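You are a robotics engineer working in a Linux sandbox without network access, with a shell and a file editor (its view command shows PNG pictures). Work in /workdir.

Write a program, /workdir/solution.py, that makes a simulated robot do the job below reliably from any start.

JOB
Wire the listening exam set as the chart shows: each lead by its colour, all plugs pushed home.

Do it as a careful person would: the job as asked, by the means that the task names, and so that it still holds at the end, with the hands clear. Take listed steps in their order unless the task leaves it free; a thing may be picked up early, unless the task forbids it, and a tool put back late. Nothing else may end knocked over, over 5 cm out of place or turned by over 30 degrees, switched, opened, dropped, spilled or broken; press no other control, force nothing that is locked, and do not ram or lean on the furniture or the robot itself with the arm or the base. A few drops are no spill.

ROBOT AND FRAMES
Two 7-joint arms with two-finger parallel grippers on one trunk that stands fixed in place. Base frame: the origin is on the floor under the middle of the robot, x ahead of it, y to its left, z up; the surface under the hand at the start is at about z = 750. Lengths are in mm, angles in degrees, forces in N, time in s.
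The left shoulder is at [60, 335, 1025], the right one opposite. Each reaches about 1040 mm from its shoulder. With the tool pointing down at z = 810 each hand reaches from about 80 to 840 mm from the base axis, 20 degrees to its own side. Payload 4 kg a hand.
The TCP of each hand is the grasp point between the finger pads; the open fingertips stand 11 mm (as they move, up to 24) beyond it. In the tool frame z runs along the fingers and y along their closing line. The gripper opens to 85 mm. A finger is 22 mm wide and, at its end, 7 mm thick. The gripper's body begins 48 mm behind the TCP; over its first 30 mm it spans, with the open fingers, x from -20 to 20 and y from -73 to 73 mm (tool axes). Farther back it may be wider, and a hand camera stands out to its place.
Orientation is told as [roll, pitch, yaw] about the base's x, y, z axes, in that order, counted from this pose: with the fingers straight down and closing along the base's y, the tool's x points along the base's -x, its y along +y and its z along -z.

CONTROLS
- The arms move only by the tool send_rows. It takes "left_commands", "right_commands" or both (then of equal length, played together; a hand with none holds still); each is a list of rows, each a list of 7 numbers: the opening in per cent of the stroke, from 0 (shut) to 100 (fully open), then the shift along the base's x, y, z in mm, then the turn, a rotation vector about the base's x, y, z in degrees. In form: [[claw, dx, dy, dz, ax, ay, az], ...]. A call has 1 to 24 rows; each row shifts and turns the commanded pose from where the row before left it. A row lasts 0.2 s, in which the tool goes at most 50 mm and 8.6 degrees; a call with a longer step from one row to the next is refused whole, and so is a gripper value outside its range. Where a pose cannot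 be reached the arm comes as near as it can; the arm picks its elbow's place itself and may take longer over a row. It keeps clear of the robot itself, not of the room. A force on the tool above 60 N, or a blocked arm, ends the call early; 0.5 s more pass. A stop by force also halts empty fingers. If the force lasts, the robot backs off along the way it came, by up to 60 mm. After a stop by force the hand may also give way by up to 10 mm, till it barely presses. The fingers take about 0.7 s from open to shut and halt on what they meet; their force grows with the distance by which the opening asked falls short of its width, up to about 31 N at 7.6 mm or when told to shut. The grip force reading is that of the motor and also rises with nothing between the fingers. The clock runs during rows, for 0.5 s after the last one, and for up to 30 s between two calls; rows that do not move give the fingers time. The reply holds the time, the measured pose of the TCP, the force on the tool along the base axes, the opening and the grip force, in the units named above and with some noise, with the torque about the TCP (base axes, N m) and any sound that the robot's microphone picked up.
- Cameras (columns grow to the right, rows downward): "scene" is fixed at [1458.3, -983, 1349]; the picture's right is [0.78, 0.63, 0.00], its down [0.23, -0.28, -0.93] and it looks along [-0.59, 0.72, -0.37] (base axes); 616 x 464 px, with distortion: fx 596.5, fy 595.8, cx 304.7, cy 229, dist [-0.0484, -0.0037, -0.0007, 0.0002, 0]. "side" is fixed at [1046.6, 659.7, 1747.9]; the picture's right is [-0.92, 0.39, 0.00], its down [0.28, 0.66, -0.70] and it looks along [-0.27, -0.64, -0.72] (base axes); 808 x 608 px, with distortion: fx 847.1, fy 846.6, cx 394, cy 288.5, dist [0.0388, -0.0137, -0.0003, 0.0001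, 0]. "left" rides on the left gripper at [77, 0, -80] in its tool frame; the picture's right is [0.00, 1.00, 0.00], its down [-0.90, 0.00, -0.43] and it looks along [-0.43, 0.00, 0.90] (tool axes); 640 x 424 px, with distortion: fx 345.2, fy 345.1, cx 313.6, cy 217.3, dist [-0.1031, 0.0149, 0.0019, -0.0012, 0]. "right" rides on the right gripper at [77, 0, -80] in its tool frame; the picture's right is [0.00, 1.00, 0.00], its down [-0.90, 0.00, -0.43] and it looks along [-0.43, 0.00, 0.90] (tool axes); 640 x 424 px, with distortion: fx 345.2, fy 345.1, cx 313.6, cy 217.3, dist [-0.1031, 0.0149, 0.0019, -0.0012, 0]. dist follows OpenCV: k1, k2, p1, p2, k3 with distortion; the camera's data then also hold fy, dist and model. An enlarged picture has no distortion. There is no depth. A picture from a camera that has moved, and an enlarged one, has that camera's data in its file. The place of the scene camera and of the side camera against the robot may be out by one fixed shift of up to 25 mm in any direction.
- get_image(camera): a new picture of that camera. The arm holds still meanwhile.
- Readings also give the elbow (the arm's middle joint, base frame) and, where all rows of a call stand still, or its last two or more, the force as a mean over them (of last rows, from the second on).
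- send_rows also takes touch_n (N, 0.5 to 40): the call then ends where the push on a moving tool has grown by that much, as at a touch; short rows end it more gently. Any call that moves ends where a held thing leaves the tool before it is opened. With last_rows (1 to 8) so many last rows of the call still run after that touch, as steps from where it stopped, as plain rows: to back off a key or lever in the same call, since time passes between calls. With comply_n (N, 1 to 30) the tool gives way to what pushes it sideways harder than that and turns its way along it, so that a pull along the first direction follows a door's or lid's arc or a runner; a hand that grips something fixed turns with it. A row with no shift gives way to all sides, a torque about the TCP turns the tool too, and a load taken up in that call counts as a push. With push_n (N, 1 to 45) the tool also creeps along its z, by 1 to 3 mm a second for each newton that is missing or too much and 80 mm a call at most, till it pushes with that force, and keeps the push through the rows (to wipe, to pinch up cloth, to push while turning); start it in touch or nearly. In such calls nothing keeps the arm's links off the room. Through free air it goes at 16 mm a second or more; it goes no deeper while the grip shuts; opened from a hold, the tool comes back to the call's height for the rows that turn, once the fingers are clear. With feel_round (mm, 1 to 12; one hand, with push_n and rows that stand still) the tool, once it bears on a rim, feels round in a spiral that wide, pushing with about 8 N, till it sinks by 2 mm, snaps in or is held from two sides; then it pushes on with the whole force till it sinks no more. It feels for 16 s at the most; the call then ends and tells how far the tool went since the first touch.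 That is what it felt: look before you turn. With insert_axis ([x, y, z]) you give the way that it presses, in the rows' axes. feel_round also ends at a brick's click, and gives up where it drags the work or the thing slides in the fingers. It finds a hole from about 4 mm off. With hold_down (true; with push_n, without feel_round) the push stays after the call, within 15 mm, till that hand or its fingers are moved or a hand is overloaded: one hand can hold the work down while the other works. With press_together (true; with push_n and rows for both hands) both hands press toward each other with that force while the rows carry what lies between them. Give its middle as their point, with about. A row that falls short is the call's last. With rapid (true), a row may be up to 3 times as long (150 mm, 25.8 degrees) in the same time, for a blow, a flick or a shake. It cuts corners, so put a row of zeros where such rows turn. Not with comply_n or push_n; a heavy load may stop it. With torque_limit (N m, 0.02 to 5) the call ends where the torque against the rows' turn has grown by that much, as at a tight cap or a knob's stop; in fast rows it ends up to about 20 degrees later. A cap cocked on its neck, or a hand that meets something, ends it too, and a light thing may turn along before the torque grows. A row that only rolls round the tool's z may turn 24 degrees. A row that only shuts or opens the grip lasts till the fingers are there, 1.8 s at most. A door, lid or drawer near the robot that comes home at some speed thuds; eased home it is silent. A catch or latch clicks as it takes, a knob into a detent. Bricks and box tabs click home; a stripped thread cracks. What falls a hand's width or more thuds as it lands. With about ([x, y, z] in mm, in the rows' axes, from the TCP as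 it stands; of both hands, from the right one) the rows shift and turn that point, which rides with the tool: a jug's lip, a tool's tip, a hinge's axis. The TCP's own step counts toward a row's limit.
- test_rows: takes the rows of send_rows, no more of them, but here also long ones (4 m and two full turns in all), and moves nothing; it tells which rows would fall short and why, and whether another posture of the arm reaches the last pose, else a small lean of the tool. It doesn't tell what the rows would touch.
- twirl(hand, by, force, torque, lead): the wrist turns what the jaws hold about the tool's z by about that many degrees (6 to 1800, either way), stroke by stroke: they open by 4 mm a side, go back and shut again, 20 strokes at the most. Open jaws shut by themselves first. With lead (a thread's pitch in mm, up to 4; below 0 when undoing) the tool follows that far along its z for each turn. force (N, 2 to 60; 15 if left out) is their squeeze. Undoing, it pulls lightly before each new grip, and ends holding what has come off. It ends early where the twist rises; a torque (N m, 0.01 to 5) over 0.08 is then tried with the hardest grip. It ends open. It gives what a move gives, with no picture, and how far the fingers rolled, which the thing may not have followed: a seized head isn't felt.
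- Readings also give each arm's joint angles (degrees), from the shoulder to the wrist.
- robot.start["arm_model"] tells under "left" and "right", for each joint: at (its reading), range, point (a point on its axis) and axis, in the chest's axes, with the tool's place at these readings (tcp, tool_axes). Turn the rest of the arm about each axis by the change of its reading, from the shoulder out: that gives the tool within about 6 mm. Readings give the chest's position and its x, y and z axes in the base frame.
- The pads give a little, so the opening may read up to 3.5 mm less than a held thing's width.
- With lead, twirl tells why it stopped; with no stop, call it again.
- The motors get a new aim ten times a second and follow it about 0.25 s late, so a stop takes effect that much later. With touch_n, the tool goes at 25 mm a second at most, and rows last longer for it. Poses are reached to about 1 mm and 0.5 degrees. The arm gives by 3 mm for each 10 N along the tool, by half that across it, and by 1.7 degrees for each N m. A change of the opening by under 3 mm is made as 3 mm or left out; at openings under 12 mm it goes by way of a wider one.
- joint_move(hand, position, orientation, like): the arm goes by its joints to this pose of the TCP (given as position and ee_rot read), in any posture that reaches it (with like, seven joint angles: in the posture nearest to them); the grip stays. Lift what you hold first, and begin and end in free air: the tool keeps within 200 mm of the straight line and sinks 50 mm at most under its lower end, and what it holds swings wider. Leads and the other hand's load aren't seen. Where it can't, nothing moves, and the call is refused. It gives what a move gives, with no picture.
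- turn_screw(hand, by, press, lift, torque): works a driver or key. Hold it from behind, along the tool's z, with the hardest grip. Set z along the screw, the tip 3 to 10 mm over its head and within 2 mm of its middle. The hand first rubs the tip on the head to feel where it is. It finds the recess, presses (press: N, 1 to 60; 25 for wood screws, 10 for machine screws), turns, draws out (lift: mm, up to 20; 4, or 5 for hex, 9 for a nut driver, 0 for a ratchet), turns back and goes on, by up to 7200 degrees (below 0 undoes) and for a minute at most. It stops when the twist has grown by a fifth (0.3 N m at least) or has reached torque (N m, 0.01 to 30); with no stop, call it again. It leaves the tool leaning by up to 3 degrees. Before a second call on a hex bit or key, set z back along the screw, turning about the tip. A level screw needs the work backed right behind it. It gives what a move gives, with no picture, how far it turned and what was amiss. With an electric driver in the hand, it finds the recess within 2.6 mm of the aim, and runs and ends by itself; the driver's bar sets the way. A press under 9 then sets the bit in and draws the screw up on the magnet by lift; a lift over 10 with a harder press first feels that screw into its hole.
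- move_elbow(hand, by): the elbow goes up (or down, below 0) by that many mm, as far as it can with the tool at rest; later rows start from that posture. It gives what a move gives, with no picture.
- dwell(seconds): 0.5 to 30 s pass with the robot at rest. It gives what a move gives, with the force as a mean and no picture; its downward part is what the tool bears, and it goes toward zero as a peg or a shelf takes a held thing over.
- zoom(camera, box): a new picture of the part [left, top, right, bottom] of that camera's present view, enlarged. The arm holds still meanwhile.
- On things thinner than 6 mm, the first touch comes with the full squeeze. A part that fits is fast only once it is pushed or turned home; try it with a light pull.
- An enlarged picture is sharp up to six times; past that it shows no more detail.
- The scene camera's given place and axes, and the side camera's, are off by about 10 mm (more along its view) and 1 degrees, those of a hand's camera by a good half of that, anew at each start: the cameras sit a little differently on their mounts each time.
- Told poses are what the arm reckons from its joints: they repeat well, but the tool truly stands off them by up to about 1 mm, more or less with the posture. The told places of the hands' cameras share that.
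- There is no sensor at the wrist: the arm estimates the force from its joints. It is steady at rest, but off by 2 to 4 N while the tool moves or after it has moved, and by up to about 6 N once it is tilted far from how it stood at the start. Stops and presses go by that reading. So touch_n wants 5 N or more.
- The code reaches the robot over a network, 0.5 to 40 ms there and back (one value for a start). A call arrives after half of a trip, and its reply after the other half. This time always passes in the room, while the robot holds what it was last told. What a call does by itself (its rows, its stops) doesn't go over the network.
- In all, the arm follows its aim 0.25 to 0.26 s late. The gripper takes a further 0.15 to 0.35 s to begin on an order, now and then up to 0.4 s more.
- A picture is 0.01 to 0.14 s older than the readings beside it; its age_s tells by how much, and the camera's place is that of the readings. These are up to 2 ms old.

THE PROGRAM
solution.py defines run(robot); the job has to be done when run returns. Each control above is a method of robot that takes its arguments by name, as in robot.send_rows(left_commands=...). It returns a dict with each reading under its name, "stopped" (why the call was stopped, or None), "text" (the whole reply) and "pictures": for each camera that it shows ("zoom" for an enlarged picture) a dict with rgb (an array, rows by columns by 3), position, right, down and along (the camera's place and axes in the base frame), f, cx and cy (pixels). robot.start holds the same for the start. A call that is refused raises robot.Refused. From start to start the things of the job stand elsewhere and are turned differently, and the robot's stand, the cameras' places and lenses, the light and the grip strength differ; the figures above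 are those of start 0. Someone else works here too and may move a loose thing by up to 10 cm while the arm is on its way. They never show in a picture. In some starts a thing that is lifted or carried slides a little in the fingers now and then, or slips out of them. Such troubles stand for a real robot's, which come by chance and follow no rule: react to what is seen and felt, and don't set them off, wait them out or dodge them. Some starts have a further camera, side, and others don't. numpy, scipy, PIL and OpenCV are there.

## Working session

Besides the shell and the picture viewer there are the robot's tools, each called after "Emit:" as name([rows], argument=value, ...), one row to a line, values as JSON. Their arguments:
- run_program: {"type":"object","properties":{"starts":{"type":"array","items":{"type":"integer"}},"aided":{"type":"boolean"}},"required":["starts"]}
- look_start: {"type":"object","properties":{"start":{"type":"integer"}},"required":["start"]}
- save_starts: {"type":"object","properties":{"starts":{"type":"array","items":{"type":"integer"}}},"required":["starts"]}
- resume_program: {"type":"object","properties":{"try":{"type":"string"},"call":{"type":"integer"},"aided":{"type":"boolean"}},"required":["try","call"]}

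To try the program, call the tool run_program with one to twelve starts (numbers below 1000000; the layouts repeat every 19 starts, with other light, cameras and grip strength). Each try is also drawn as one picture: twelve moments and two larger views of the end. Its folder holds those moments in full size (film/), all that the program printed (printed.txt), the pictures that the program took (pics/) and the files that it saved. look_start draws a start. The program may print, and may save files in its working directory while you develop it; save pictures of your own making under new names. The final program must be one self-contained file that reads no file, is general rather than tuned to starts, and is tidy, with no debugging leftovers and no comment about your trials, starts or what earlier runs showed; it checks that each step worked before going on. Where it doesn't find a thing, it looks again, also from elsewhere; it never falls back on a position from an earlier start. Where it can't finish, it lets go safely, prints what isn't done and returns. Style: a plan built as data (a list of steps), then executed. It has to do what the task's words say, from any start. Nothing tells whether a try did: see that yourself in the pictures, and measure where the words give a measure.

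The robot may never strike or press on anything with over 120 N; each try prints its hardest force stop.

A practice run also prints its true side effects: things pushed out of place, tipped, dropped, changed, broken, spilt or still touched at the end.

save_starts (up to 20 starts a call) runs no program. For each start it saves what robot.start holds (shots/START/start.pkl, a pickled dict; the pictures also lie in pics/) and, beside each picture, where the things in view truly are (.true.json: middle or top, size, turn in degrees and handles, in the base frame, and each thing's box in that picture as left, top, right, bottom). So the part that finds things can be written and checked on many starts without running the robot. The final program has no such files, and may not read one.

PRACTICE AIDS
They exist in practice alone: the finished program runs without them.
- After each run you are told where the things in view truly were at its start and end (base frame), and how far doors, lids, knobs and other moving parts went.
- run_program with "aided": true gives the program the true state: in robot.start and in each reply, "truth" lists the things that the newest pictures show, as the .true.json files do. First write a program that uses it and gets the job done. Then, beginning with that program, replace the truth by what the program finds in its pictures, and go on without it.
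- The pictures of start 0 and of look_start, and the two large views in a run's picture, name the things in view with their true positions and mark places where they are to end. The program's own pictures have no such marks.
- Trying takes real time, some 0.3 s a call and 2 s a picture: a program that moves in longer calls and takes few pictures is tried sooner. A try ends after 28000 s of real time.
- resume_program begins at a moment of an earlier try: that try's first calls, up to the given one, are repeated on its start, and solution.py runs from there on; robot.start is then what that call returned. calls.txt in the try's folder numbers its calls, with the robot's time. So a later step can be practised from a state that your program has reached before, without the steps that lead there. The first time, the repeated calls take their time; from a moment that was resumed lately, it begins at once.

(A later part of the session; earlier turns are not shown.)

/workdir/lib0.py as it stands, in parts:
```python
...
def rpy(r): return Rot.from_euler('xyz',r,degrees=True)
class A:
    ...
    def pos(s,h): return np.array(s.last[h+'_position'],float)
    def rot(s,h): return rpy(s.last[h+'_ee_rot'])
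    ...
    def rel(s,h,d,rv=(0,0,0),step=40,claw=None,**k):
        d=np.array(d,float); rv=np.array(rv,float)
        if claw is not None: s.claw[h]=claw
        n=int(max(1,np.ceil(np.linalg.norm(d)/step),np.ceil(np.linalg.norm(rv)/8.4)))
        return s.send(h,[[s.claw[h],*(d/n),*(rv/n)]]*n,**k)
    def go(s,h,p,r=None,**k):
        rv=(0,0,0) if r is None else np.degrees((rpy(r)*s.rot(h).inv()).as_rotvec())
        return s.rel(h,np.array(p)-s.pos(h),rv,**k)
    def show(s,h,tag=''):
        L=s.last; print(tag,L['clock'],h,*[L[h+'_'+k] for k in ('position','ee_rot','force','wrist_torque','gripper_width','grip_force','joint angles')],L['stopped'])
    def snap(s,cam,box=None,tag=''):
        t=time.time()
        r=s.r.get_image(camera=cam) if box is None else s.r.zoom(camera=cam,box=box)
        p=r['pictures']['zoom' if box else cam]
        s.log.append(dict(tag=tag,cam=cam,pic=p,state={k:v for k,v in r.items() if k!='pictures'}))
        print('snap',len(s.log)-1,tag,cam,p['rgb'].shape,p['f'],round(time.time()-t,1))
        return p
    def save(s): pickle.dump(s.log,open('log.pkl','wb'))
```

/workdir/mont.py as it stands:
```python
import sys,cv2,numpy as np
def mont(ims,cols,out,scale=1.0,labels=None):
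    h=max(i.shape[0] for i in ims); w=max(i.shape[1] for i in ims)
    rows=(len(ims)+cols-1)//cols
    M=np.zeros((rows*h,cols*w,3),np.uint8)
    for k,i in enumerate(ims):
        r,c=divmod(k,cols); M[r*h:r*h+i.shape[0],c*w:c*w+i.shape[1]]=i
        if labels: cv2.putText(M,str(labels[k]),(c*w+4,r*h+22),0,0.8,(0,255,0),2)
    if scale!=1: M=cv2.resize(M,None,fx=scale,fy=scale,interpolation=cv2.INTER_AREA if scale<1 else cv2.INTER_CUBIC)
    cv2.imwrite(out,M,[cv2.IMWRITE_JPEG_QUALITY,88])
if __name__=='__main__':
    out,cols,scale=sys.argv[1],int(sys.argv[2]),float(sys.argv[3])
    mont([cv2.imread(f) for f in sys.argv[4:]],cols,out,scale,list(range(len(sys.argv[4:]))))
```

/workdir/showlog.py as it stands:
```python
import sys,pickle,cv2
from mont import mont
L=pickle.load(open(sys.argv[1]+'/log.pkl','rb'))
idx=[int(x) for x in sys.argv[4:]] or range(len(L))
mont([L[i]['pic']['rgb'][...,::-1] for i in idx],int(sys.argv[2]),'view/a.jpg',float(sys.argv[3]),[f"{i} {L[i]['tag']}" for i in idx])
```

View /workdir/view/a.jpg

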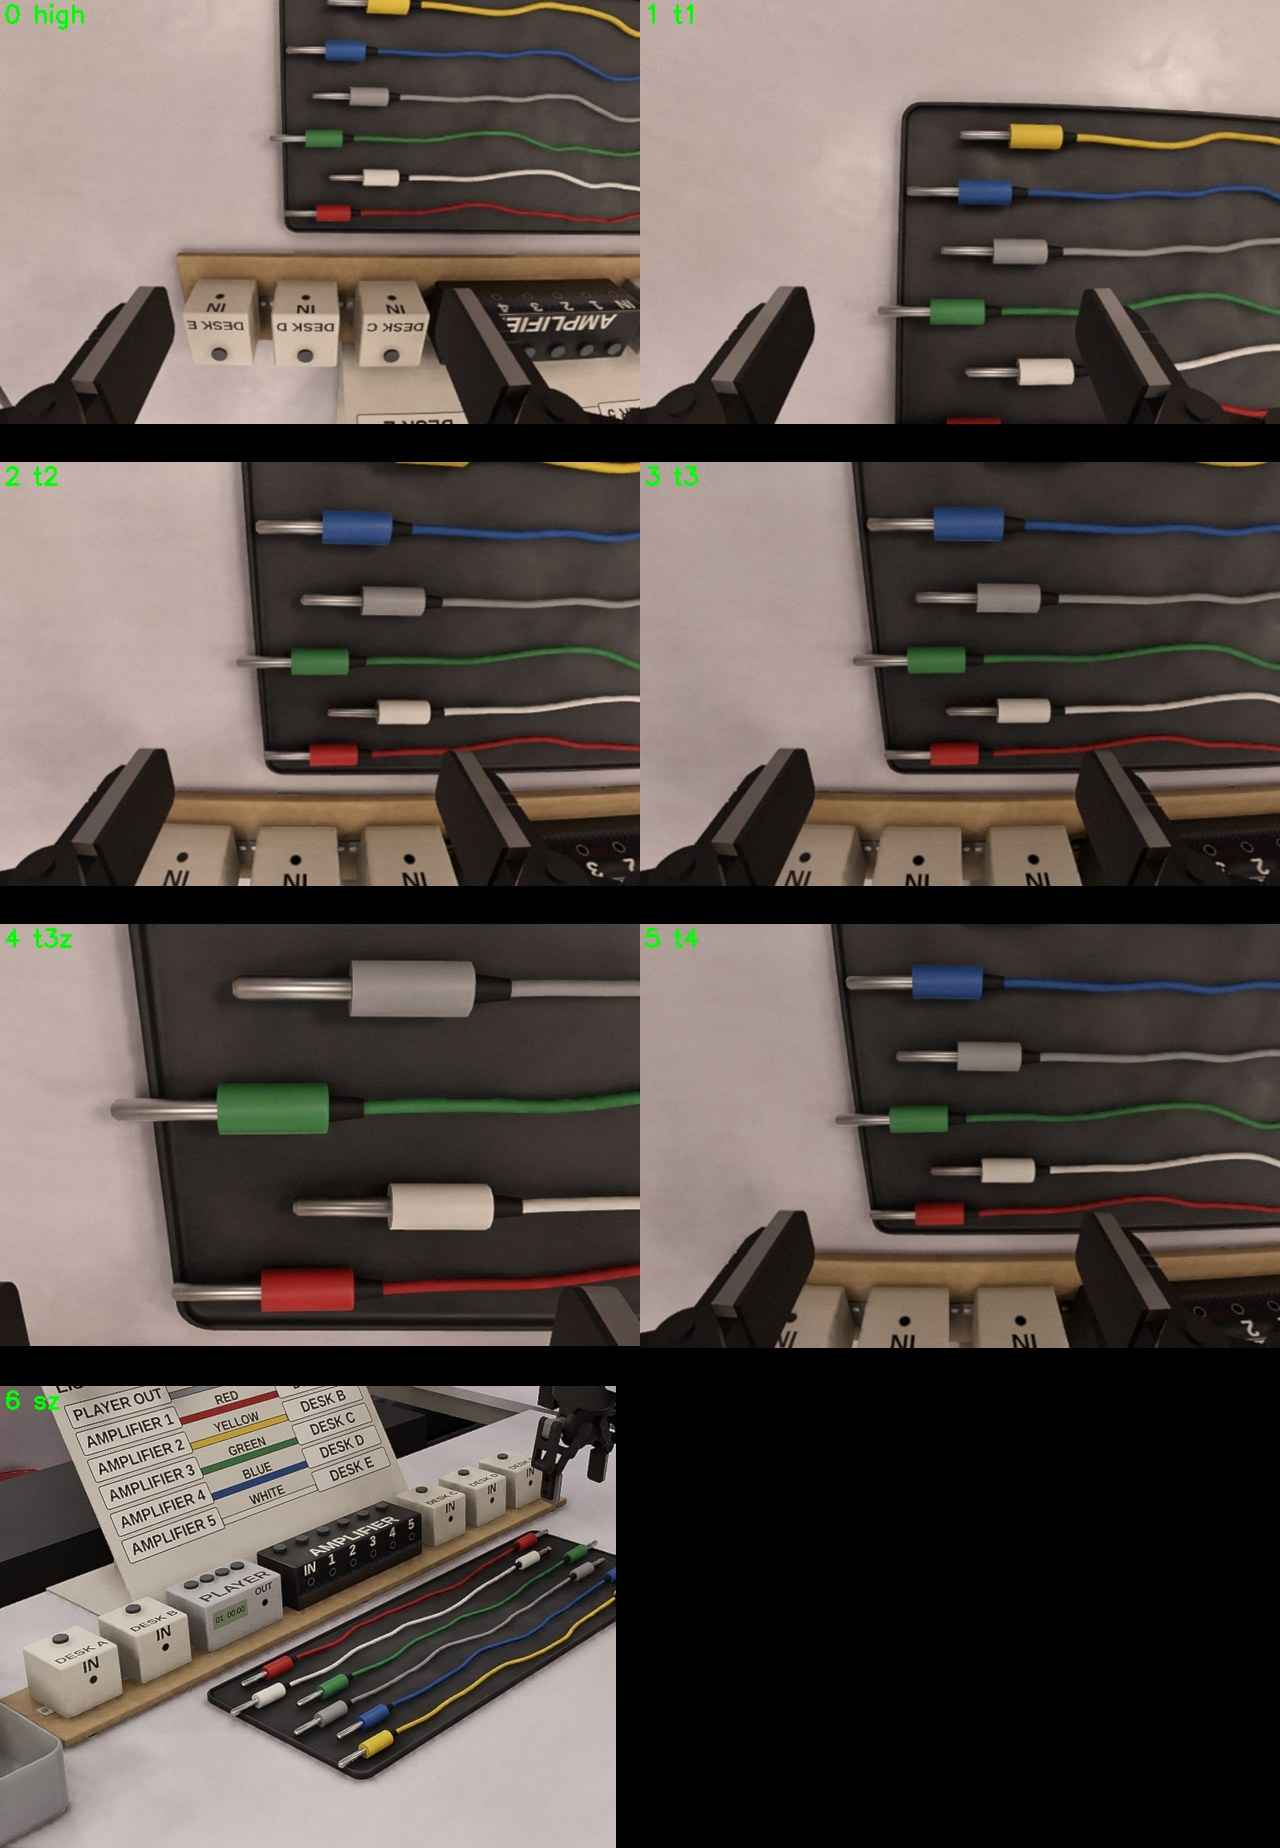

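```bash
cd /workdir; cat > cam.py <<'E'
import numpy as np, cv2, pickle
def axes(p): return np.array([p['right'],p['down'],p['along']],float)
def K(p): return np.array([[p['f'],0,p['cx']],[0,p.get('fy',p['f']),p['cy']],[0,0,1.]])
def D(p): return np.array(p.get('dist',np.zeros(5)),float)
def ray(p,uv):
    n=cv2.undistortPoints(np.array(uv,float).reshape(-1,1,2),K(p),D(p)).reshape(-1,2)
    d=np.c_[n,np.ones(len(n))]@axes(p); return d/np.linalg.norm(d,axis=1)[:,None]
def proj(p,X):
    c=(np.array(X,float).reshape(-1,3)-p['position'])@axes(p).T
    return cv2.projectPoints(c,np.zeros(3),np.zeros(3),K(p),D(p))[0].reshape(-1,2)
def hit(p,uv,ax,val):
    d=ray(p,uv); o=np.array(p['position']); return o+d*((val-o[ax])/d[:,ax])[:,None]
def tri(obs):
    A=np.zeros((3,3)); b=np.zeros(3)
    for p,uv in obs:
        d=ray(p,uv)[0]; M=np.eye(3)-np.outer(d,d); A+=M; b+=M@p['position']
    return np.linalg.solve(A,b)
E
python3 -c "
from cam import *
np.set_printoptions(precision=1,suppress=True)
L=pickle.load(open('runs/002_start0/log.pkl','rb'))
P=[l['pic'] for l in L]
for a,b in [((220,297),(182,857-462)),((306,297),(296,859-462)),((392,297),(409,859-462))]:
    print(tri([(P[0],a),(P[2],b)]))
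print(hit(P[2],[(357,527-462),(393,601-462),(320,662-462),(404,712-462),(333,755-462)],2,761))
print(hit(P[0],[(345,51),(368,96),(324,138),(381,177),(334,213)],2,761))
print(hit(P[2],[(255,527-462),(323,527-462),(392,527-462),(412,527-462)],2,761))
S=pickle.load(open('shots/0/start.pkl','rb'))['pictures']
print('chart',tri([(S['scene'],(76,170)),(S['side'],(569,72))]),tri([(S['scene'],(223,135)),(S['side'],(741,233))]))
print(hit(P[6],[(93,1679-1386),(165,1647-1386),(265,1602-1386),(311,1581-1386),(411,1536-1386),(451,1519-1386),(492,1501-1386),(530,1484-1386)],2,785))
"
```

```text
[570.2 223.9 794.2]
[570.8 142.1 794.5]
[571.8  61.6 796.4]
[[782.8 110.3 761. ]
 [747.2  89.6 761. ]
 [711.4 126.5 761. ]
 [676.3  74.1 761. ]
 [640.3 116.9 761. ]]
[[781.4 110.4 761. ]
 [747.3  90.6 761. ]
 [712.3 126.1 761. ]
 [677.6  74.7 761. ]
 [642.1 115.9 761. ]]
[[782.7 157.3 761. ]
 [782.6 126.  761. ]
 [783.1  94.  761. ]
 [783.4  84.6 761. ]]
chart [ 310.  -340.1 1003.7] [ 314.6   86.5 1007.4]
[[ 558.1 -466.9  785. ]
 [ 559.1 -388.5  785. ]
 [ 559.7 -264.7  785. ]
 [ 559.4 -200.5  785. ]
 [ 560.1  -44.7  785. ]
 [ 562.5   23.2  785. ]
 [ 563.9   99.1  785. ]
 [ 564.6  175.6  785. ]]
```

```bash
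cd /workdir; cat lib0.py > solution.py; cat >> solution.py <<'E'
def run(robot):
    a=A(robot)
    a.go('left',[600,200,1040]); a.rel('left',[0,0,-100],[0,0,180]); a.show('left')
    a.go('right',[600,-350,1040]); a.rel('right',[0,-50,-100],[0,0,-180]); a.show('right')
    for h,ys in (('left',[225,140,60,-40]),('right',[-430,-350,-230,-140])):
        for i,y in enumerate(ys):
            s=1 if h=='left' else -1
            roll=-s*10 if i==3 else 0
            a.go(h,[630,y,845],[-roll,0,180]); a.show(h)
            a.snap(h,tag=f'{y}')
            a.snap(h,[194,265,434,424],tag=f'z{y}')
        y=ys[1]
        for p,r in (([630,y,900],[0,-15,180]),([630,y,900],[0,20,180]),([630,y,900],[20,0,180]),([630,y,900],[-20,0,180]),([660,y,900],[0,0,135]),([660,y,900],[0,0,90]),([660,y,900],[0,0,225]),([660,y,900],[0,0,265])):
            a.go(h,p,r); a.show(h); a.snap(h,tag=str(r))
        a.go(h,[630,s*300,950],[0,0,180])
    a.save()
E
```

```text
(no output)
```

Emit:
run_program(starts=[0])

```text
start 0: the program ran to its end; ended at 59 s after 62 calls; force stops 0; side effects: none; picture: runs/003_start0/film.png
truly, at the start (base frame, mm): grey lead middle [744.0, -110.0, 757.0]; grey plug middle [744.0, -320.0, 761.0], turned -178.0 degrees; grey plug middle [744.0, 100.0, 761.0], turned -2.0 degrees; red lead middle [642.0, -85.0, 757.0]; red plug middle [642.0, -295.0, 761.0], turned -4.0 degrees; red plug middle [642.0, 125.0, 761.0], turned -108.0 degrees; yellow lead middle [812.0, -120.0, 757.0]; yellow plug middle [812.0, -330.0, 762.0], turned -95.0 degrees; yellow plug middle [812.0, 90.0, 761.0], turned -2.0 degrees; green lead middle [710.0, -75.0, 757.0]; green plug middle [710.0, -285.0, 761.0], turned -8.0 degrees; green plug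 middle [710.0, 135.0, 762.0], turned -104.0 degrees; blue lead middle [778.0, -90.0, 757.0]; blue plug middle [778.0, -300.0, 761.0], turned -178.0 degrees; blue plug middle [778.0, 120.0, 761.0], turned -2.0 degrees; white lead middle [676.0, -125.0, 757.0]
truly, at the end (base frame, mm): grey lead middle [744.0, -110.0, 757.0]; grey plug middle [744.0, -320.0, 761.0], turned -178.0 degrees; grey plug middle [744.0, 100.0, 761.0], turned -2.0 degrees; red lead middle [642.0, -85.0, 757.0]; red plug middle [642.0, -295.0, 761.0], turned -4.0 degrees; red plug middle [642.0, 125.0, 761.0], turned -108.0 degrees; yellow lead middle [812.0, -120.0, 757.0]; yellow plug middle [812.0, -330.0, 762.0], turned -95.0 degrees; yellow plug middle [812.0, 90.0, 761.0], turned -2.0 degrees; green lead middle [710.0, -75.0, 757.0]; green plug middle [710.0, -285.0, 761.0], turned -8.0 degrees; green plug middle [710.0, 135.0, 762.0], turned -104.0 degrees; blue lead middle [778.0, -90.0, 757.0]; blue plug middle [778.0, -300.0, 761.0], turned -178.0 degrees; blue plug middle [778.0, 120.0, 761.0], turned -2.0 degrees; white lead middle [676.0, -125.0, 757.0]
, 0.22, 0.12] 85.3 0.0 [-24.0, 50.5, -28.1, 72.1, 24.0, 63.2, -6.2] None
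snap 16 -430 right (424, 640, 3) 345.2 0.8
snap 17 z-430 right (422, 640, 3) 861.3 0.5
 37.9 right [629.3, -350.0, 844.7] [0.2, -0.1, 179.9] [0.3, -1.8, -2.3] [0.19, -0.04, 0.1] 85.3 0.0 [-15.9, 49.1, -27.0, 74.8, 23.2, 61.5, -14.2] None
snap 18 -350 right (424, 640, 3) 345.2 0.6
snap 19 z-350 right (422, 640, 3) 861.3 0.5
 39.4 right [629.1, -228.3, 844.6] [0.0, 0.2, -179.6] [0.0, -0.1, -0.8] [0.04, -0.03, 0.01] 85.3 0.1 [-3.5, 49.9, -26.8, 73.1, 23.0, 62.0, -25.4] None
snap 20 -230 right (424, 640, 3) 345.2 0.6
snap 21 z-230 right (422, 640, 3) 861.3 0.5
 40.6 right [631.4, -141.4, 845.1] [-9.9, 0.1, 179.7] [0.6, -0.3, -1.5] [0.04, -0.03, -0.04] 85.3 0.0 [-2.2, 52.5, -32.2, 70.7, 18.4, 59.3, -27.5] None
snap 22 -140 right (424, 640, 3) 345.2 0.6
snap 23 z-140 right (422, 640, 3) 861.3 0.5
 42.3 right [629.4, -350.6, 900.1] [-0.7, -14.9, -179.8] [0.9, 0.6, -1.8] [-0.29, 0.31, -0.01] 85.3 0.1 [-11.8, 57.4, -28.3, 47.5, 21.0, 94.1, -8.7] None
snap 24 [0, -15, 180] right (424, 640, 3) 345.2 0.8
 44.0 right [629.6, -350.2, 900.0] [0.4, 20.1, 179.7] [0.2, 0.1, -0.8] [-0.03, -0.03, 0.08] 85.3 0.1 [-26.6, 37.1, -38.3, 96.1, 39.1, 38.3, -30.2] None
snap 25 [0, 20, 180] right (424, 640, 3) 345.2 0.6
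 45.5 right [631.0, -349.7, 900.1] [19.8, -0.1, -179.9] [2.9, -0.9, -1.9] [-0.11, 0.25, -0.12] 85.3 0.1 [-5.9, 47.8, -28.9, 70.4, 41.4, 76.4, -29.4] None
snap 26 [20, 0, 180] right (424, 640, 3) 345.2 0.6
 47.2 right [629.5, -350.1, 900.3] [-20.0, -0.2, -179.7] [-1.3, 0.8, -2.7] [-0.03, -0.16, -0.02] 85.3 0.1 [-33.8, 54.0, -48.0, 68.0, 18.0, 70.8, -5.3] None
snap 27 [-20, 0, 180] right (424, 640, 3) 345.2 0.6
 49.0 right [660.4, -350.0, 899.7] [0.3, -0.1, 134.8] [0.3, 0.1, -2.1] [-0.03, 0.08, 0.12] 85.3 0.1 [-13.9, 49.5, -26.9, 62.2, 21.2, 73.0, -56.2] None
snap 28 [0, 0, 135] right (424, 640, 3) 345.2 0.7
 50.8 right [660.0, -350.6, 900.3] [0.0, 0.1, 89.7] [0.2, -0.1, -0.9] [-0.12, 0.13, 0.07] 85.3 0.1 [-9.1, 47.5, -15.3, 62.9, 11.9, 71.1, -95.6] None
snap 29 [0, 0, 90] right (424, 640, 3) 345.2 0.6
 54.8 right [659.4, -350.3, 900.0] [0.0, 0.1, -134.7] [1.2, 0.4, -1.5] [-0.12, 0.1, 0.05] 85.3 0.1 [-21.3, 53.9, -46.0, 62.5, 36.5, 76.9, 25.6] None
snap 30 [0, 0, 225] right (424, 640, 3) 345.2 0.7
 56.3 right [660.0, -350.3, 900.3] [-0.2, -0.1, -94.9] [-0.2, -0.4, -1.4] [-0.04, -0.16, -0.01] 85.3 0.0 [-23.3, 56.7, -53.9, 61.7, 43.3, 80.2, 62.2] None
snap 31 [0, 0, 265] right (424, 640, 3) 345.2 0.6
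```

```bash
cd /workdir; python3 showlog.py runs/003_start0 3 1 0 1 7 6 22 23 20 21 17
```

```text
(no output)
```

View /workdir/view/a.jpg

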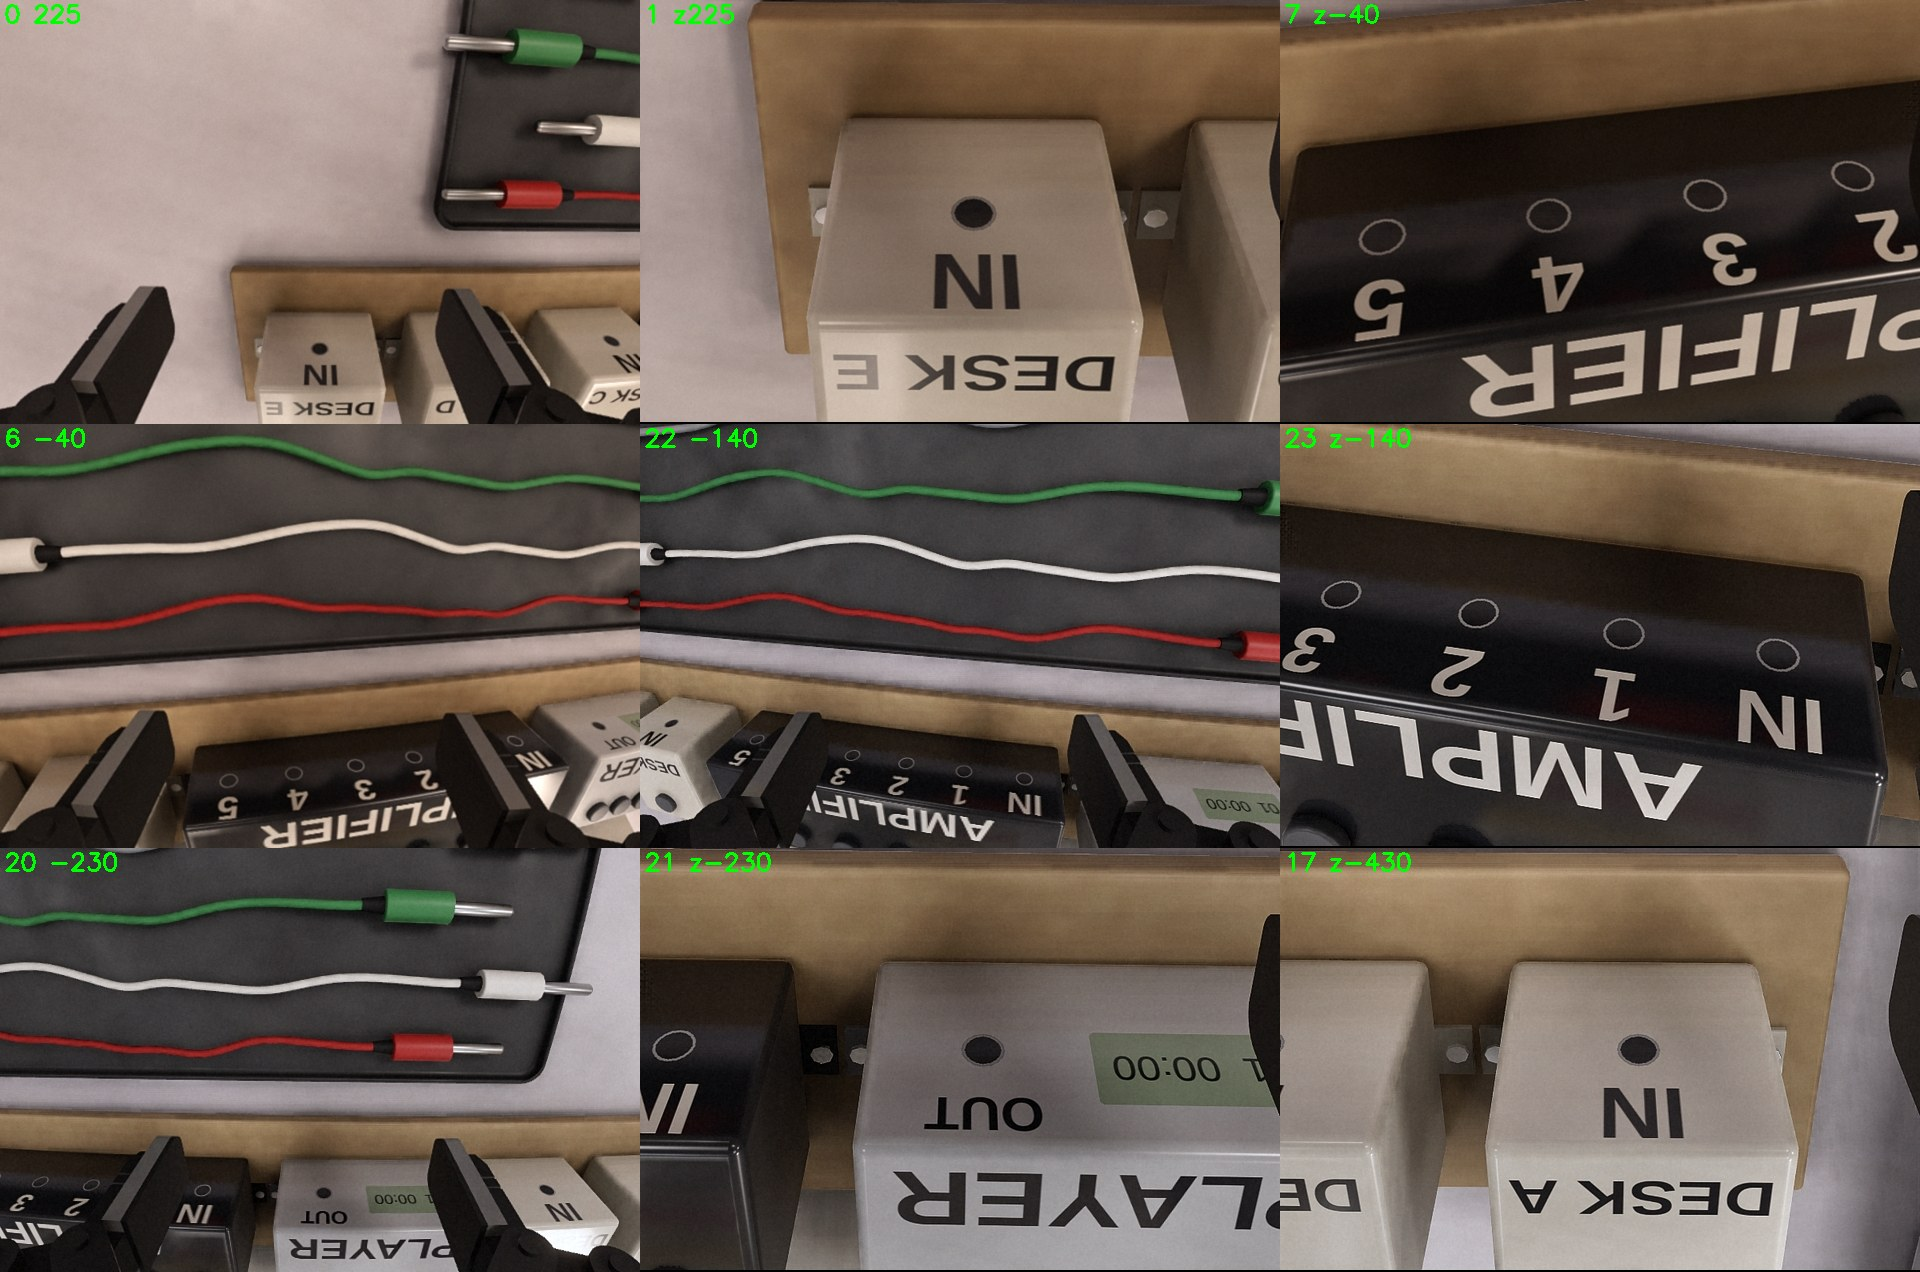

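```bash
cd /workdir; cat > t1.py <<'E'
from cam import *
from mont import mont
np.set_printoptions(precision=1,suppress=True,linewidth=200)
L=pickle.load(open('runs/003_start0/log.pkl','rb'))
def front(p,x,y0,y1,z0,z1,s=3):
    Y,Z=np.meshgrid(np.arange(y0,y1,1/s),np.arange(z1,z0,-1/s))
    X=np.stack([np.full_like(Y,x),Y,Z],-1)
    c=(X-p['position'])@axes(p).T
    n=c[...,:2]/c[...,2:]; k=D(p); r2=(n**2).sum(-1); x_,y_=n[...,0],n[...,1]
    g=1+k[0]*r2+k[1]*r2**2
    u=(x_*g+2*k[2]*x_*y_+k[3]*(r2+2*x_**2))*p['f']+p['cx']; v=(y_*g+k[2]*(r2+2*y_**2)+2*k[3]*x_*y_)*p.get('fy',p['f'])+p['cy']
    u[(r2>2)|(c[...,2]<0)]=-9
    return cv2.remap(p['rgb'],u.astype('f4'),v.astype('f4'),cv2.INTER_CUBIC)
if __name__=='__main__':
    ims=[front(L[i]['pic'],570,-480,280,760,830,2)[...,::-1] for i in (0,2,4,6,8,9,16,18,20,22)]
    mont(ims,1,'view/a.jpg')
E
python3 t1.py; python3 showlog.py runs/003_start0 4 0.7 8 9 10 11 12 13 14 15; cp view/a.jpg view/b.jpg; python3 t1.py
```

```text
(no output)
```

View /workdir/view/a.jpg

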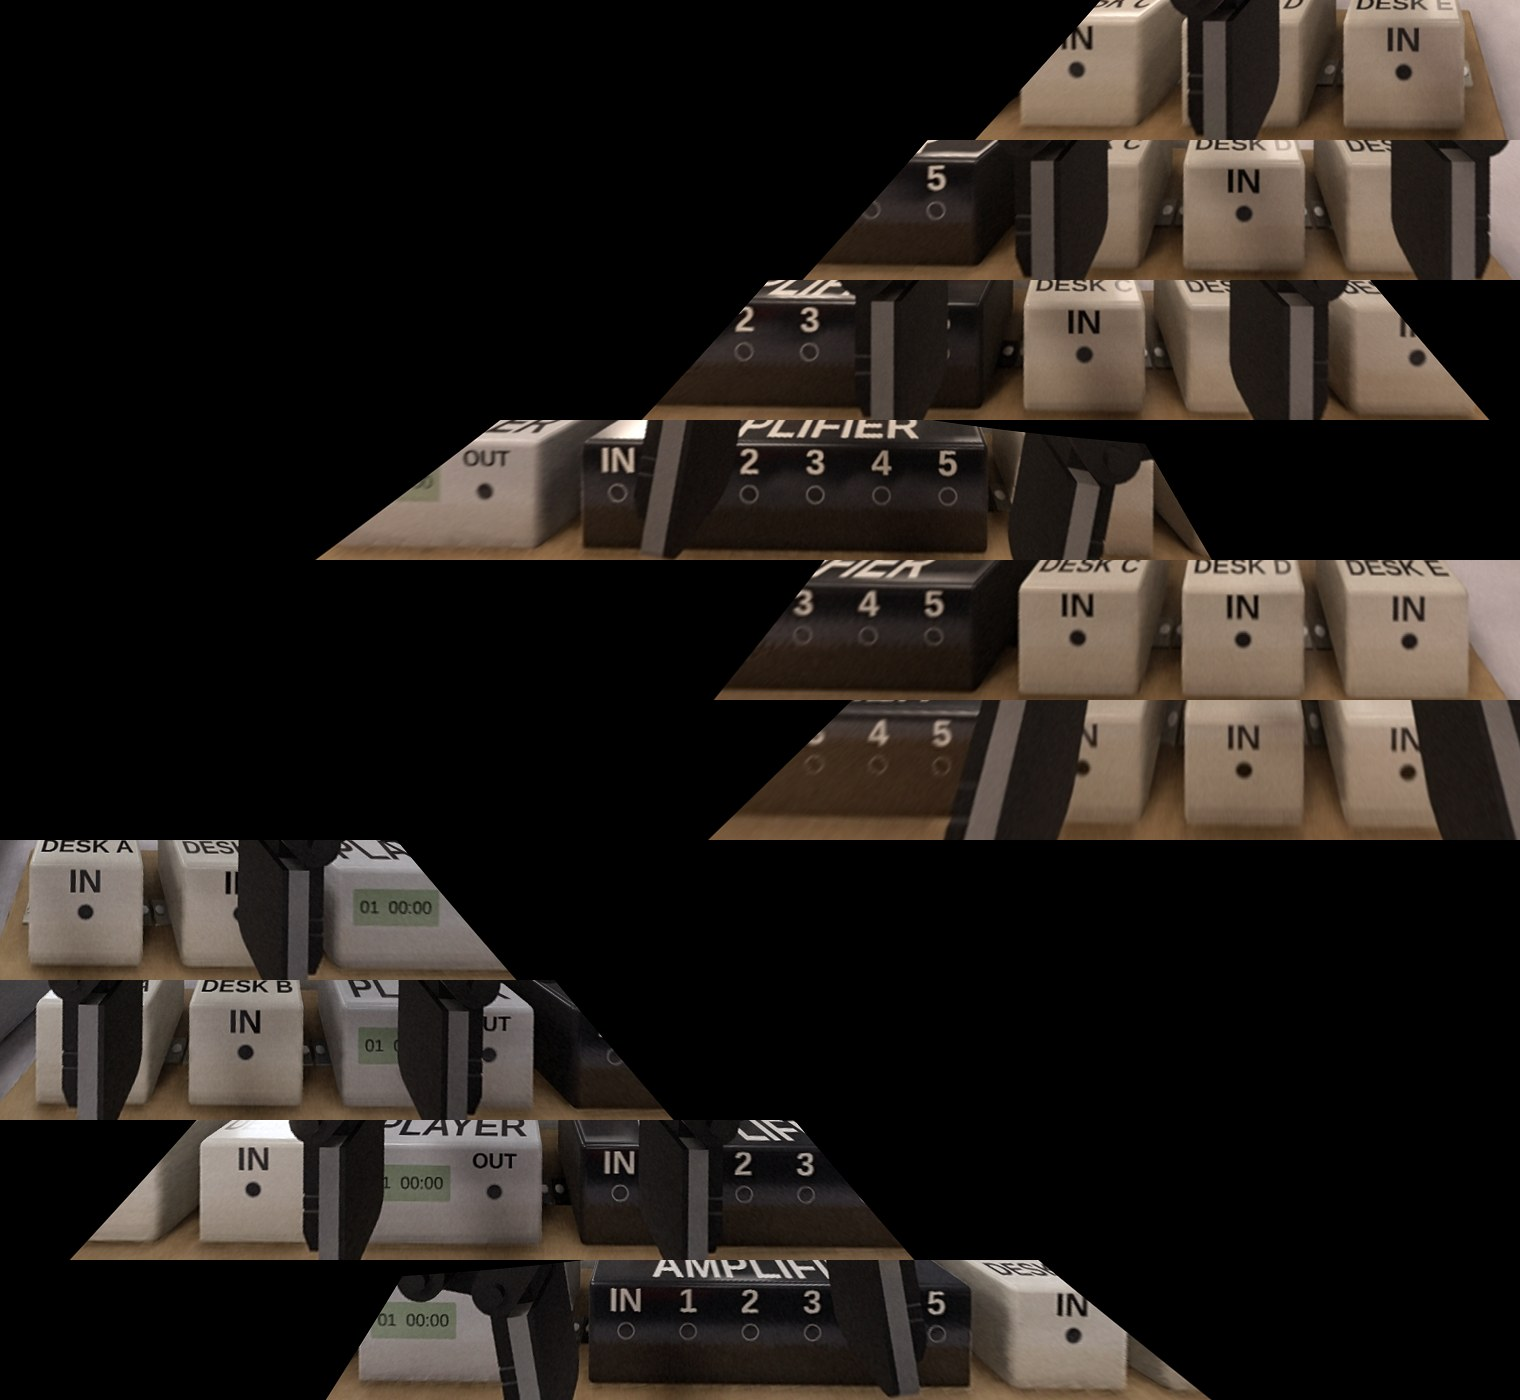

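View /workdir/view/b.jpg

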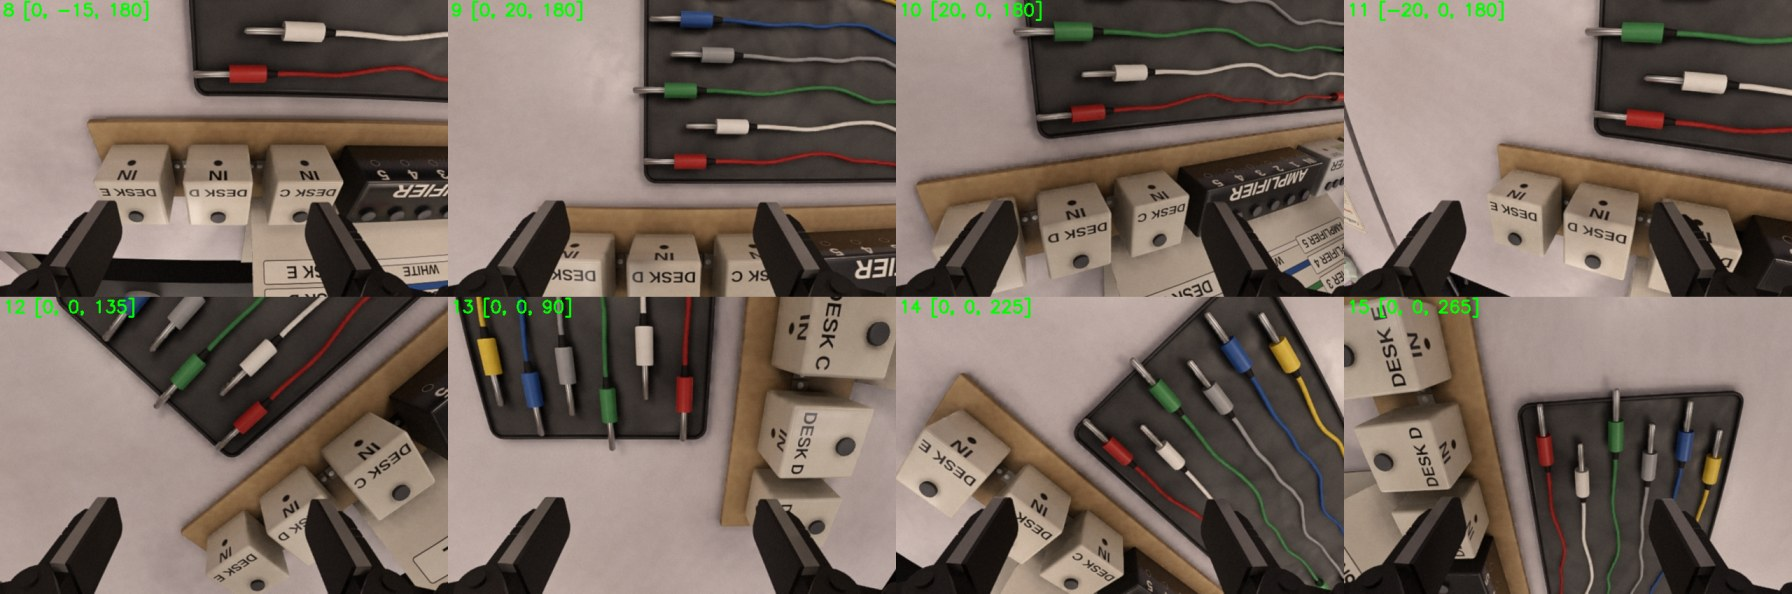

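```bash
cd /workdir; cat > t2.py <<'E'
from t1 import *
from scipy.optimize import least_squares
from scipy.spatial.transform import Rotation as Rot
np.set_printoptions(precision=2,suppress=True,linewidth=200)
S=dict(A=-437,B=-357,P=-235,I=-170,a1=-138,a2=-106,a3=-74,a4=-42,a5=-10,C=62,D=142,E=222)
s=6
g=(np.arange(-42,43))/s; r=np.hypot(*np.meshgrid(g,g))
disc=cv2.GaussianBlur((r>4.1).astype('f4'),(0,0),2); ring=cv2.GaussianBlur((abs(r-4.3)<0.4).astype('f4'),(0,0),2)
obs=[]
for i,l in enumerate(L):
    p=l['pic']
    for k,y in S.items():
        im=front(p,570,y-17,y+17,777,811,s)
        if (im.max(2)==0).mean()>0.15: continue
        G=im.astype('f4').mean(2)
        m=cv2.matchTemplate(G,ring if k[0] in 'aI' else disc,cv2.TM_CCOEFF_NORMED)
        _,sc,_,(u,v)=cv2.minMaxLoc(m)
        if sc<(0.6 if k[0] in 'aI' else 0.85) or not(0<u<m.shape[1]-1 and 0<v<m.shape[0]-1): continue
        du=(m[v,u-1]-m[v,u+1])/(2*(m[v,u-1]+m[v,u+1]-2*sc)); dv=(m[v-1,u]-m[v+1,u])/(2*(m[v-1,u]+m[v+1,u]-2*sc))
        X=np.array([570,y-17+(u+du+42)/s,811-(v+dv+42)/s])
        d=axes(p)@(X-p['position'])
        obs.append((i,l['cam'],k,d/np.linalg.norm(d),sc))
names=list(S)
def res(x):
    R=[]
    for i,c,k,d,sc in obs:
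        p=L[i]['pic']; e=x[:6] if c=='left' else x[6:12]
        A=axes(p); o=p['position']+e[:3]@A; dd=Rot.from_rotvec(np.radians(e[3:])).apply(d)@A
        v=x[12:].reshape(-1,3)[names.index(k)]-o
        R.append(v-dd*(v@dd))
    return np.r_[np.ravel(R),x[:12]*np.tile([.05,.05,.05,.4,.4,.4],2)]
x0=np.r_[np.zeros(12),np.ravel([[570,y,794] for y in S.values()])]
f=least_squares(res,x0,loss='soft_l1',f_scale=.5)
print(f.x[:6],f.x[6:12]); print(f.x[12:].reshape(-1,3))
print(np.sqrt(np.diag(np.linalg.inv(f.jac.T@f.jac)))*0.3)
for o,r in zip(obs,f.fun[:-12].reshape(-1,3)): print(o[0],o[2],round(o[4],2),r,end=' | ')
E
python3 t2.py
```

```text
[ 2.22  3.08  7.11  0.5   0.11 -0.36] [ 3.87 -2.19 -1.57  0.   -0.59 -0.24]
[[ 567.78 -439.97  789.85]
 [ 568.1  -359.85  790.05]
 [ 570.02 -235.79  791.98]
 [ 569.63 -170.93  791.63]
 [ 568.9  -137.95  790.81]
 [ 569.7  -107.22  791.47]
 [ 569.84  -75.23  791.66]
 [ 569.81  -43.26  791.52]
 [ 569.9   -11.13  791.71]
 [ 569.83   58.96  791.56]
 [ 570.25  138.74  791.99]
 [ 570.12  218.46  791.92]]
[0.27 0.37 0.27 0.08 0.07 0.04 0.37 0.43 0.28 0.1  0.09 0.05 0.31 0.23 0.48 0.25 0.17 0.41 0.26 0.19 0.3  0.35 0.26 0.37 0.48 0.37 0.52 0.33 0.24 0.36 0.29 0.22 0.33 0.35 0.27 0.42 0.25 0.18 0.31
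 0.23 0.17 0.32 0.33 0.15 0.51 0.34 0.21 0.48]
0 C 0.99 [ 0.37 -0.08 -0.33] | 0 E 0.99 [ 0.26 -0.37 -0.29] | 1 E 0.98 [ 0.32 -0.15 -0.34] | 2 a5 0.88 [ 0.07  0.12 -0.23] | 2 D 0.98 [-0.09 -0.07  0.04] | 3 D 0.98 [ 0.1   0.29 -0.13] | 4 a2 0.87 [-0.04 -0.15  0.21] | 4 a3 0.89 [ 0.01 -0.33  0.31] | 4 C 0.98 [-0.29 -0.01  0.26] | 5 C 0.98 [-0.03  0.43 -0.  ] | 6 P 0.98 [-0.35  0.31 -0.15] | 6 I 0.9 [-0.44  0.42 -0.  ] | 6 a2 0.92 [-0.17  0.09  0.15] | 6 a3 0.93 [-0.14 -0.14  0.23] | 6 a4 0.92 [-0.16 -0.21  0.21] | 6 a5 0.94 [-0.27 -0.06  0.3 ] | 7 a2 0.86 [ 0.01  0.32 -0.19] | 7 a3 0.88 [ 0.05  0.17 -0.11] | 7 a4 0.85 [ 0.07  0.13 -0.1 ] | 7 a5 0.87 [-0.01  0.27  0.03] | 8 a3 0.78 [-0.12  0.37 -0.33] | 8 a4 0.79 [-0.1   0.36 -0.29] | 8 a5 0.8 [-0.11  0.32 -0.16] | 8 C 0.98 [-0.11  0.42 -0.07] | 8 D 0.98 [-0.05  0.19  0.07] | 8 E 0.98 [-0.11  0.07  0.15] | 9 a3 0.74 [-0.06  0.    0.03] | 9 a4 0.74 [-0.02  0.08 -0.06] | 9 a5 0.78 [-0.1   0.04  0.03] | 9 D 0.98 [-0.06  0.15  0.05] | 9 E 0.97 [-0.19  0.22  0.22] | 10 P 0.91 [-0.11 -0.11  0.32] | 10 a4 0.6 [ 0.23 -0.37  0.25] | 10 a5 0.7 [ 0.28 -0.47  0.25] | 10 C 0.97 [ 0.07 -0.47  0.23] | 10 D 0.98 [ 0.07 -0.69  0.05] | 11 D 0.98 [ 0.11  0.31 -0.03] | 11 E 0.97 [0.03 0.45 0.25] | 12 a5 0.84 [ 0.2  -0.15 -0.08] | 12 C 0.98 [ 0.05 -0.12 -0.03] | 12 D 0.98 [-0.06 -0.19 -0.03] | 12 E 0.97 [-0.27 -0.19  0.04] | 13 C 0.98 [-0.3  -0.09  0.14] | 13 D 0.98 [-0.25 -0.01  0.11] | 14 C 0.97 [ 0.26 -0.17 -0.04] | 14 D 0.97 [ 0.2  -0.3  -0.05] | 14 E 0.98 [ 0.05 -0.24 -0.06] | 15 C 0.96 [-0.14  0.15 -0.05] | 15 D 0.97 [ 0.01  0.09 -0.04] | 15 E 0.97 [-0.03  0.22  0.03] | 16 A 0.98 [-0.01  0.05 -0.01] | 17 A 0.96 [ 0.06  0.2  -0.08] | 18 B 0.98 [-0.03  0.14  0.02] | 19 B 0.96 [ 0.03  0.19 -0.05] | 20 B 0.97 [-0.08  0.25 -0.17] | 20 P 0.96 [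 0.06 -0.34 -0.06] | 20 I 0.65 [ 0.04  0.08 -0.02] | 20 a2 0.67 [0.22 0.26 0.01] | 20 a3 0.65 [0.45 0.48 0.09] | 21 P 0.94 [ 0.08  0.   -0.05] | 22 I 0.67 [ 0.01 -1.09  0.08] | 22 a1 0.69 [-0. -0. -0.] | 22 a2 0.66 [-0.07 -0.81 -0.25] | 22 a3 0.65 [-0.1  -0.58 -0.26] | 22 a5 0.67 [-0.03 -0.1  -0.07] | 22 C 0.98 [ 0.13 -0.01 -0.13] | 24 A 0.97 [ 0.11 -0.06 -0.11] | 24 B 0.98 [ 0.1  -0.13 -0.1 ] | 24 P 0.97 [0.06 0.15 0.07] | 24 I 0.66 [-0.02  0.21  0.28] | 24 a1 0.66 [-0.    0.17  0.26] | 25 B 0.98 [ 0.14  0.2  -0.05] | 25 I 0.67 [ 0.44 -0.13 -0.33] | 26 A 0.97 [-0.28  0.5  -0.12] | 26 B 0.97 [-0.19  0.54  0.02] | 26 P 0.97 [0.05 0.37 0.11] | 27 A 0.97 [-0.15  0.09  0.06] | 27 B 0.98 [-0.1  -0.16  0.05] | 27 P 0.96 [ 0.21  0.02 -0.15] | 27 a1 0.61 [ 0.01 -0.18 -0.25] | 28 A 0.98 [-0.25 -0.23  0.26] | 28 B 0.98 [-0.2  -0.23  0.13] | 28 P 0.97 [0.13 0.07 0.01] | 29 A 0.98 [ 0.11 -0.28 -0.03] | 29 B 0.98 [ 0.26  0.03 -0.11] | 30 A 0.97 [ 0.13  0.02 -0.17] | 30 B 0.97 [ 0.03 -0.25  0.01] | 30 P 0.97 [-0.23 -0.8  -0.11] | 31 A 0.96 [ 0.13 -0.29  0.13] | 31 B 0.97 [ 0.02 -0.71  0.27] | 
```

```bash
cd /workdir; cat >> lib0.py <<'E'
    def go2(s,step=40,**tg):
        mv={}
        for h,(p,r) in tg.items():
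            mv[h]=(np.array(p)-s.pos(h),np.zeros(3) if r is None else np.degrees((rpy(r)*s.rot(h).inv()).as_rotvec()))
        n=int(max(max(1,np.ceil(np.linalg.norm(d)/step),np.ceil(np.linalg.norm(rv)/8.4)) for d,rv in mv.values()))
        s.last=s.r.send_rows(**{h+'_commands':[[s.claw[h],*(d/n),*(rv/n)]]*n for h,(d,rv) in mv.items()})
        for h in tg: s.show(h)
    def grip(s,**c):
        s.claw.update(c)
        s.last=s.r.send_rows(**{h+'_commands':[[v,0,0,0,0,0,0]]*2 for h,v in c.items()})
        for h in c: s.show(h,'grip')
E
cat lib0.py > solution.py; cat >> solution.py <<'E'
def run(robot):
    a=A(robot)
    a.go2(left=([600,150,1040],[0,0,45]),right=([600,-350,1040],[0,0,-45]))
    a.claw=dict(left=35,right=35)
    a.go2(left=([642,111,830],[0,0,90]),right=([642,-281,830],[0,0,-90]))
    a.go2(left=([642,111,800],[0,0,90]),right=([642,-281,800],[0,0,-90]))
    a.snap('left',tag='pre')
    a.go2(step=8,left=([642,111,780],[0,0,90]),right=([642,-281,780],[0,0,-90]))
    a.snap('left',tag='down')
    a.grip(left=0,right=0)
    a.snap('left',tag='shut')
    a.snap('scene',[60,200,400,400],tag='shut')
    a.go2(step=15,left=([642,101,850],[0,0,90]),right=([642,-271,850],[0,0,-90]))
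    a.snap('scene',[60,200,400,400],tag='lift')
    a.go2(step=20,left=([660,-138,850],[0,0,180]),right=([660,-440,850],[0,0,180]))
    a.snap('scene',[30,200,370,400],tag='turn')
    a.go2(step=20,left=([630,-138,810.5],[0,0,180]),right=([630,-440,810.5],[0,0,180]))
    a.go2(step=20,left=([626,-138,810.5],[0,0,180]),right=([626,-440,810.5],[0,0,180]))
    for h in ('left','right'):
        a.snap(h,tag='front'); a.snap(h,[224,304,404,424],tag='front')
    a.snap('scene',[30,230,230,380],tag='front')
    for h in ('right','left'):
        for i in range(16):
            a.rel(h,[-2.5,0,0],step=2.5); a.show(h,'ins')
            if a.last[h+'_force'][0]>40 or a.last['stopped']: break
            if 'click' in a.last['text']: print(a.last['text'][-200:])
        a.snap(h,[224,304,404,424],tag='in')
    a.grip(left=30,right=30)
    a.go2(left=([620,-138,900],[0,0,180]),right=([620,-440,900],[0,0,180]))
    a.snap('scene',[30,200,370,400],tag='end')
    a.snap('left',tag='end');a.snap('right',tag='end')
    a.save()
E
```

```text
(no output)
```

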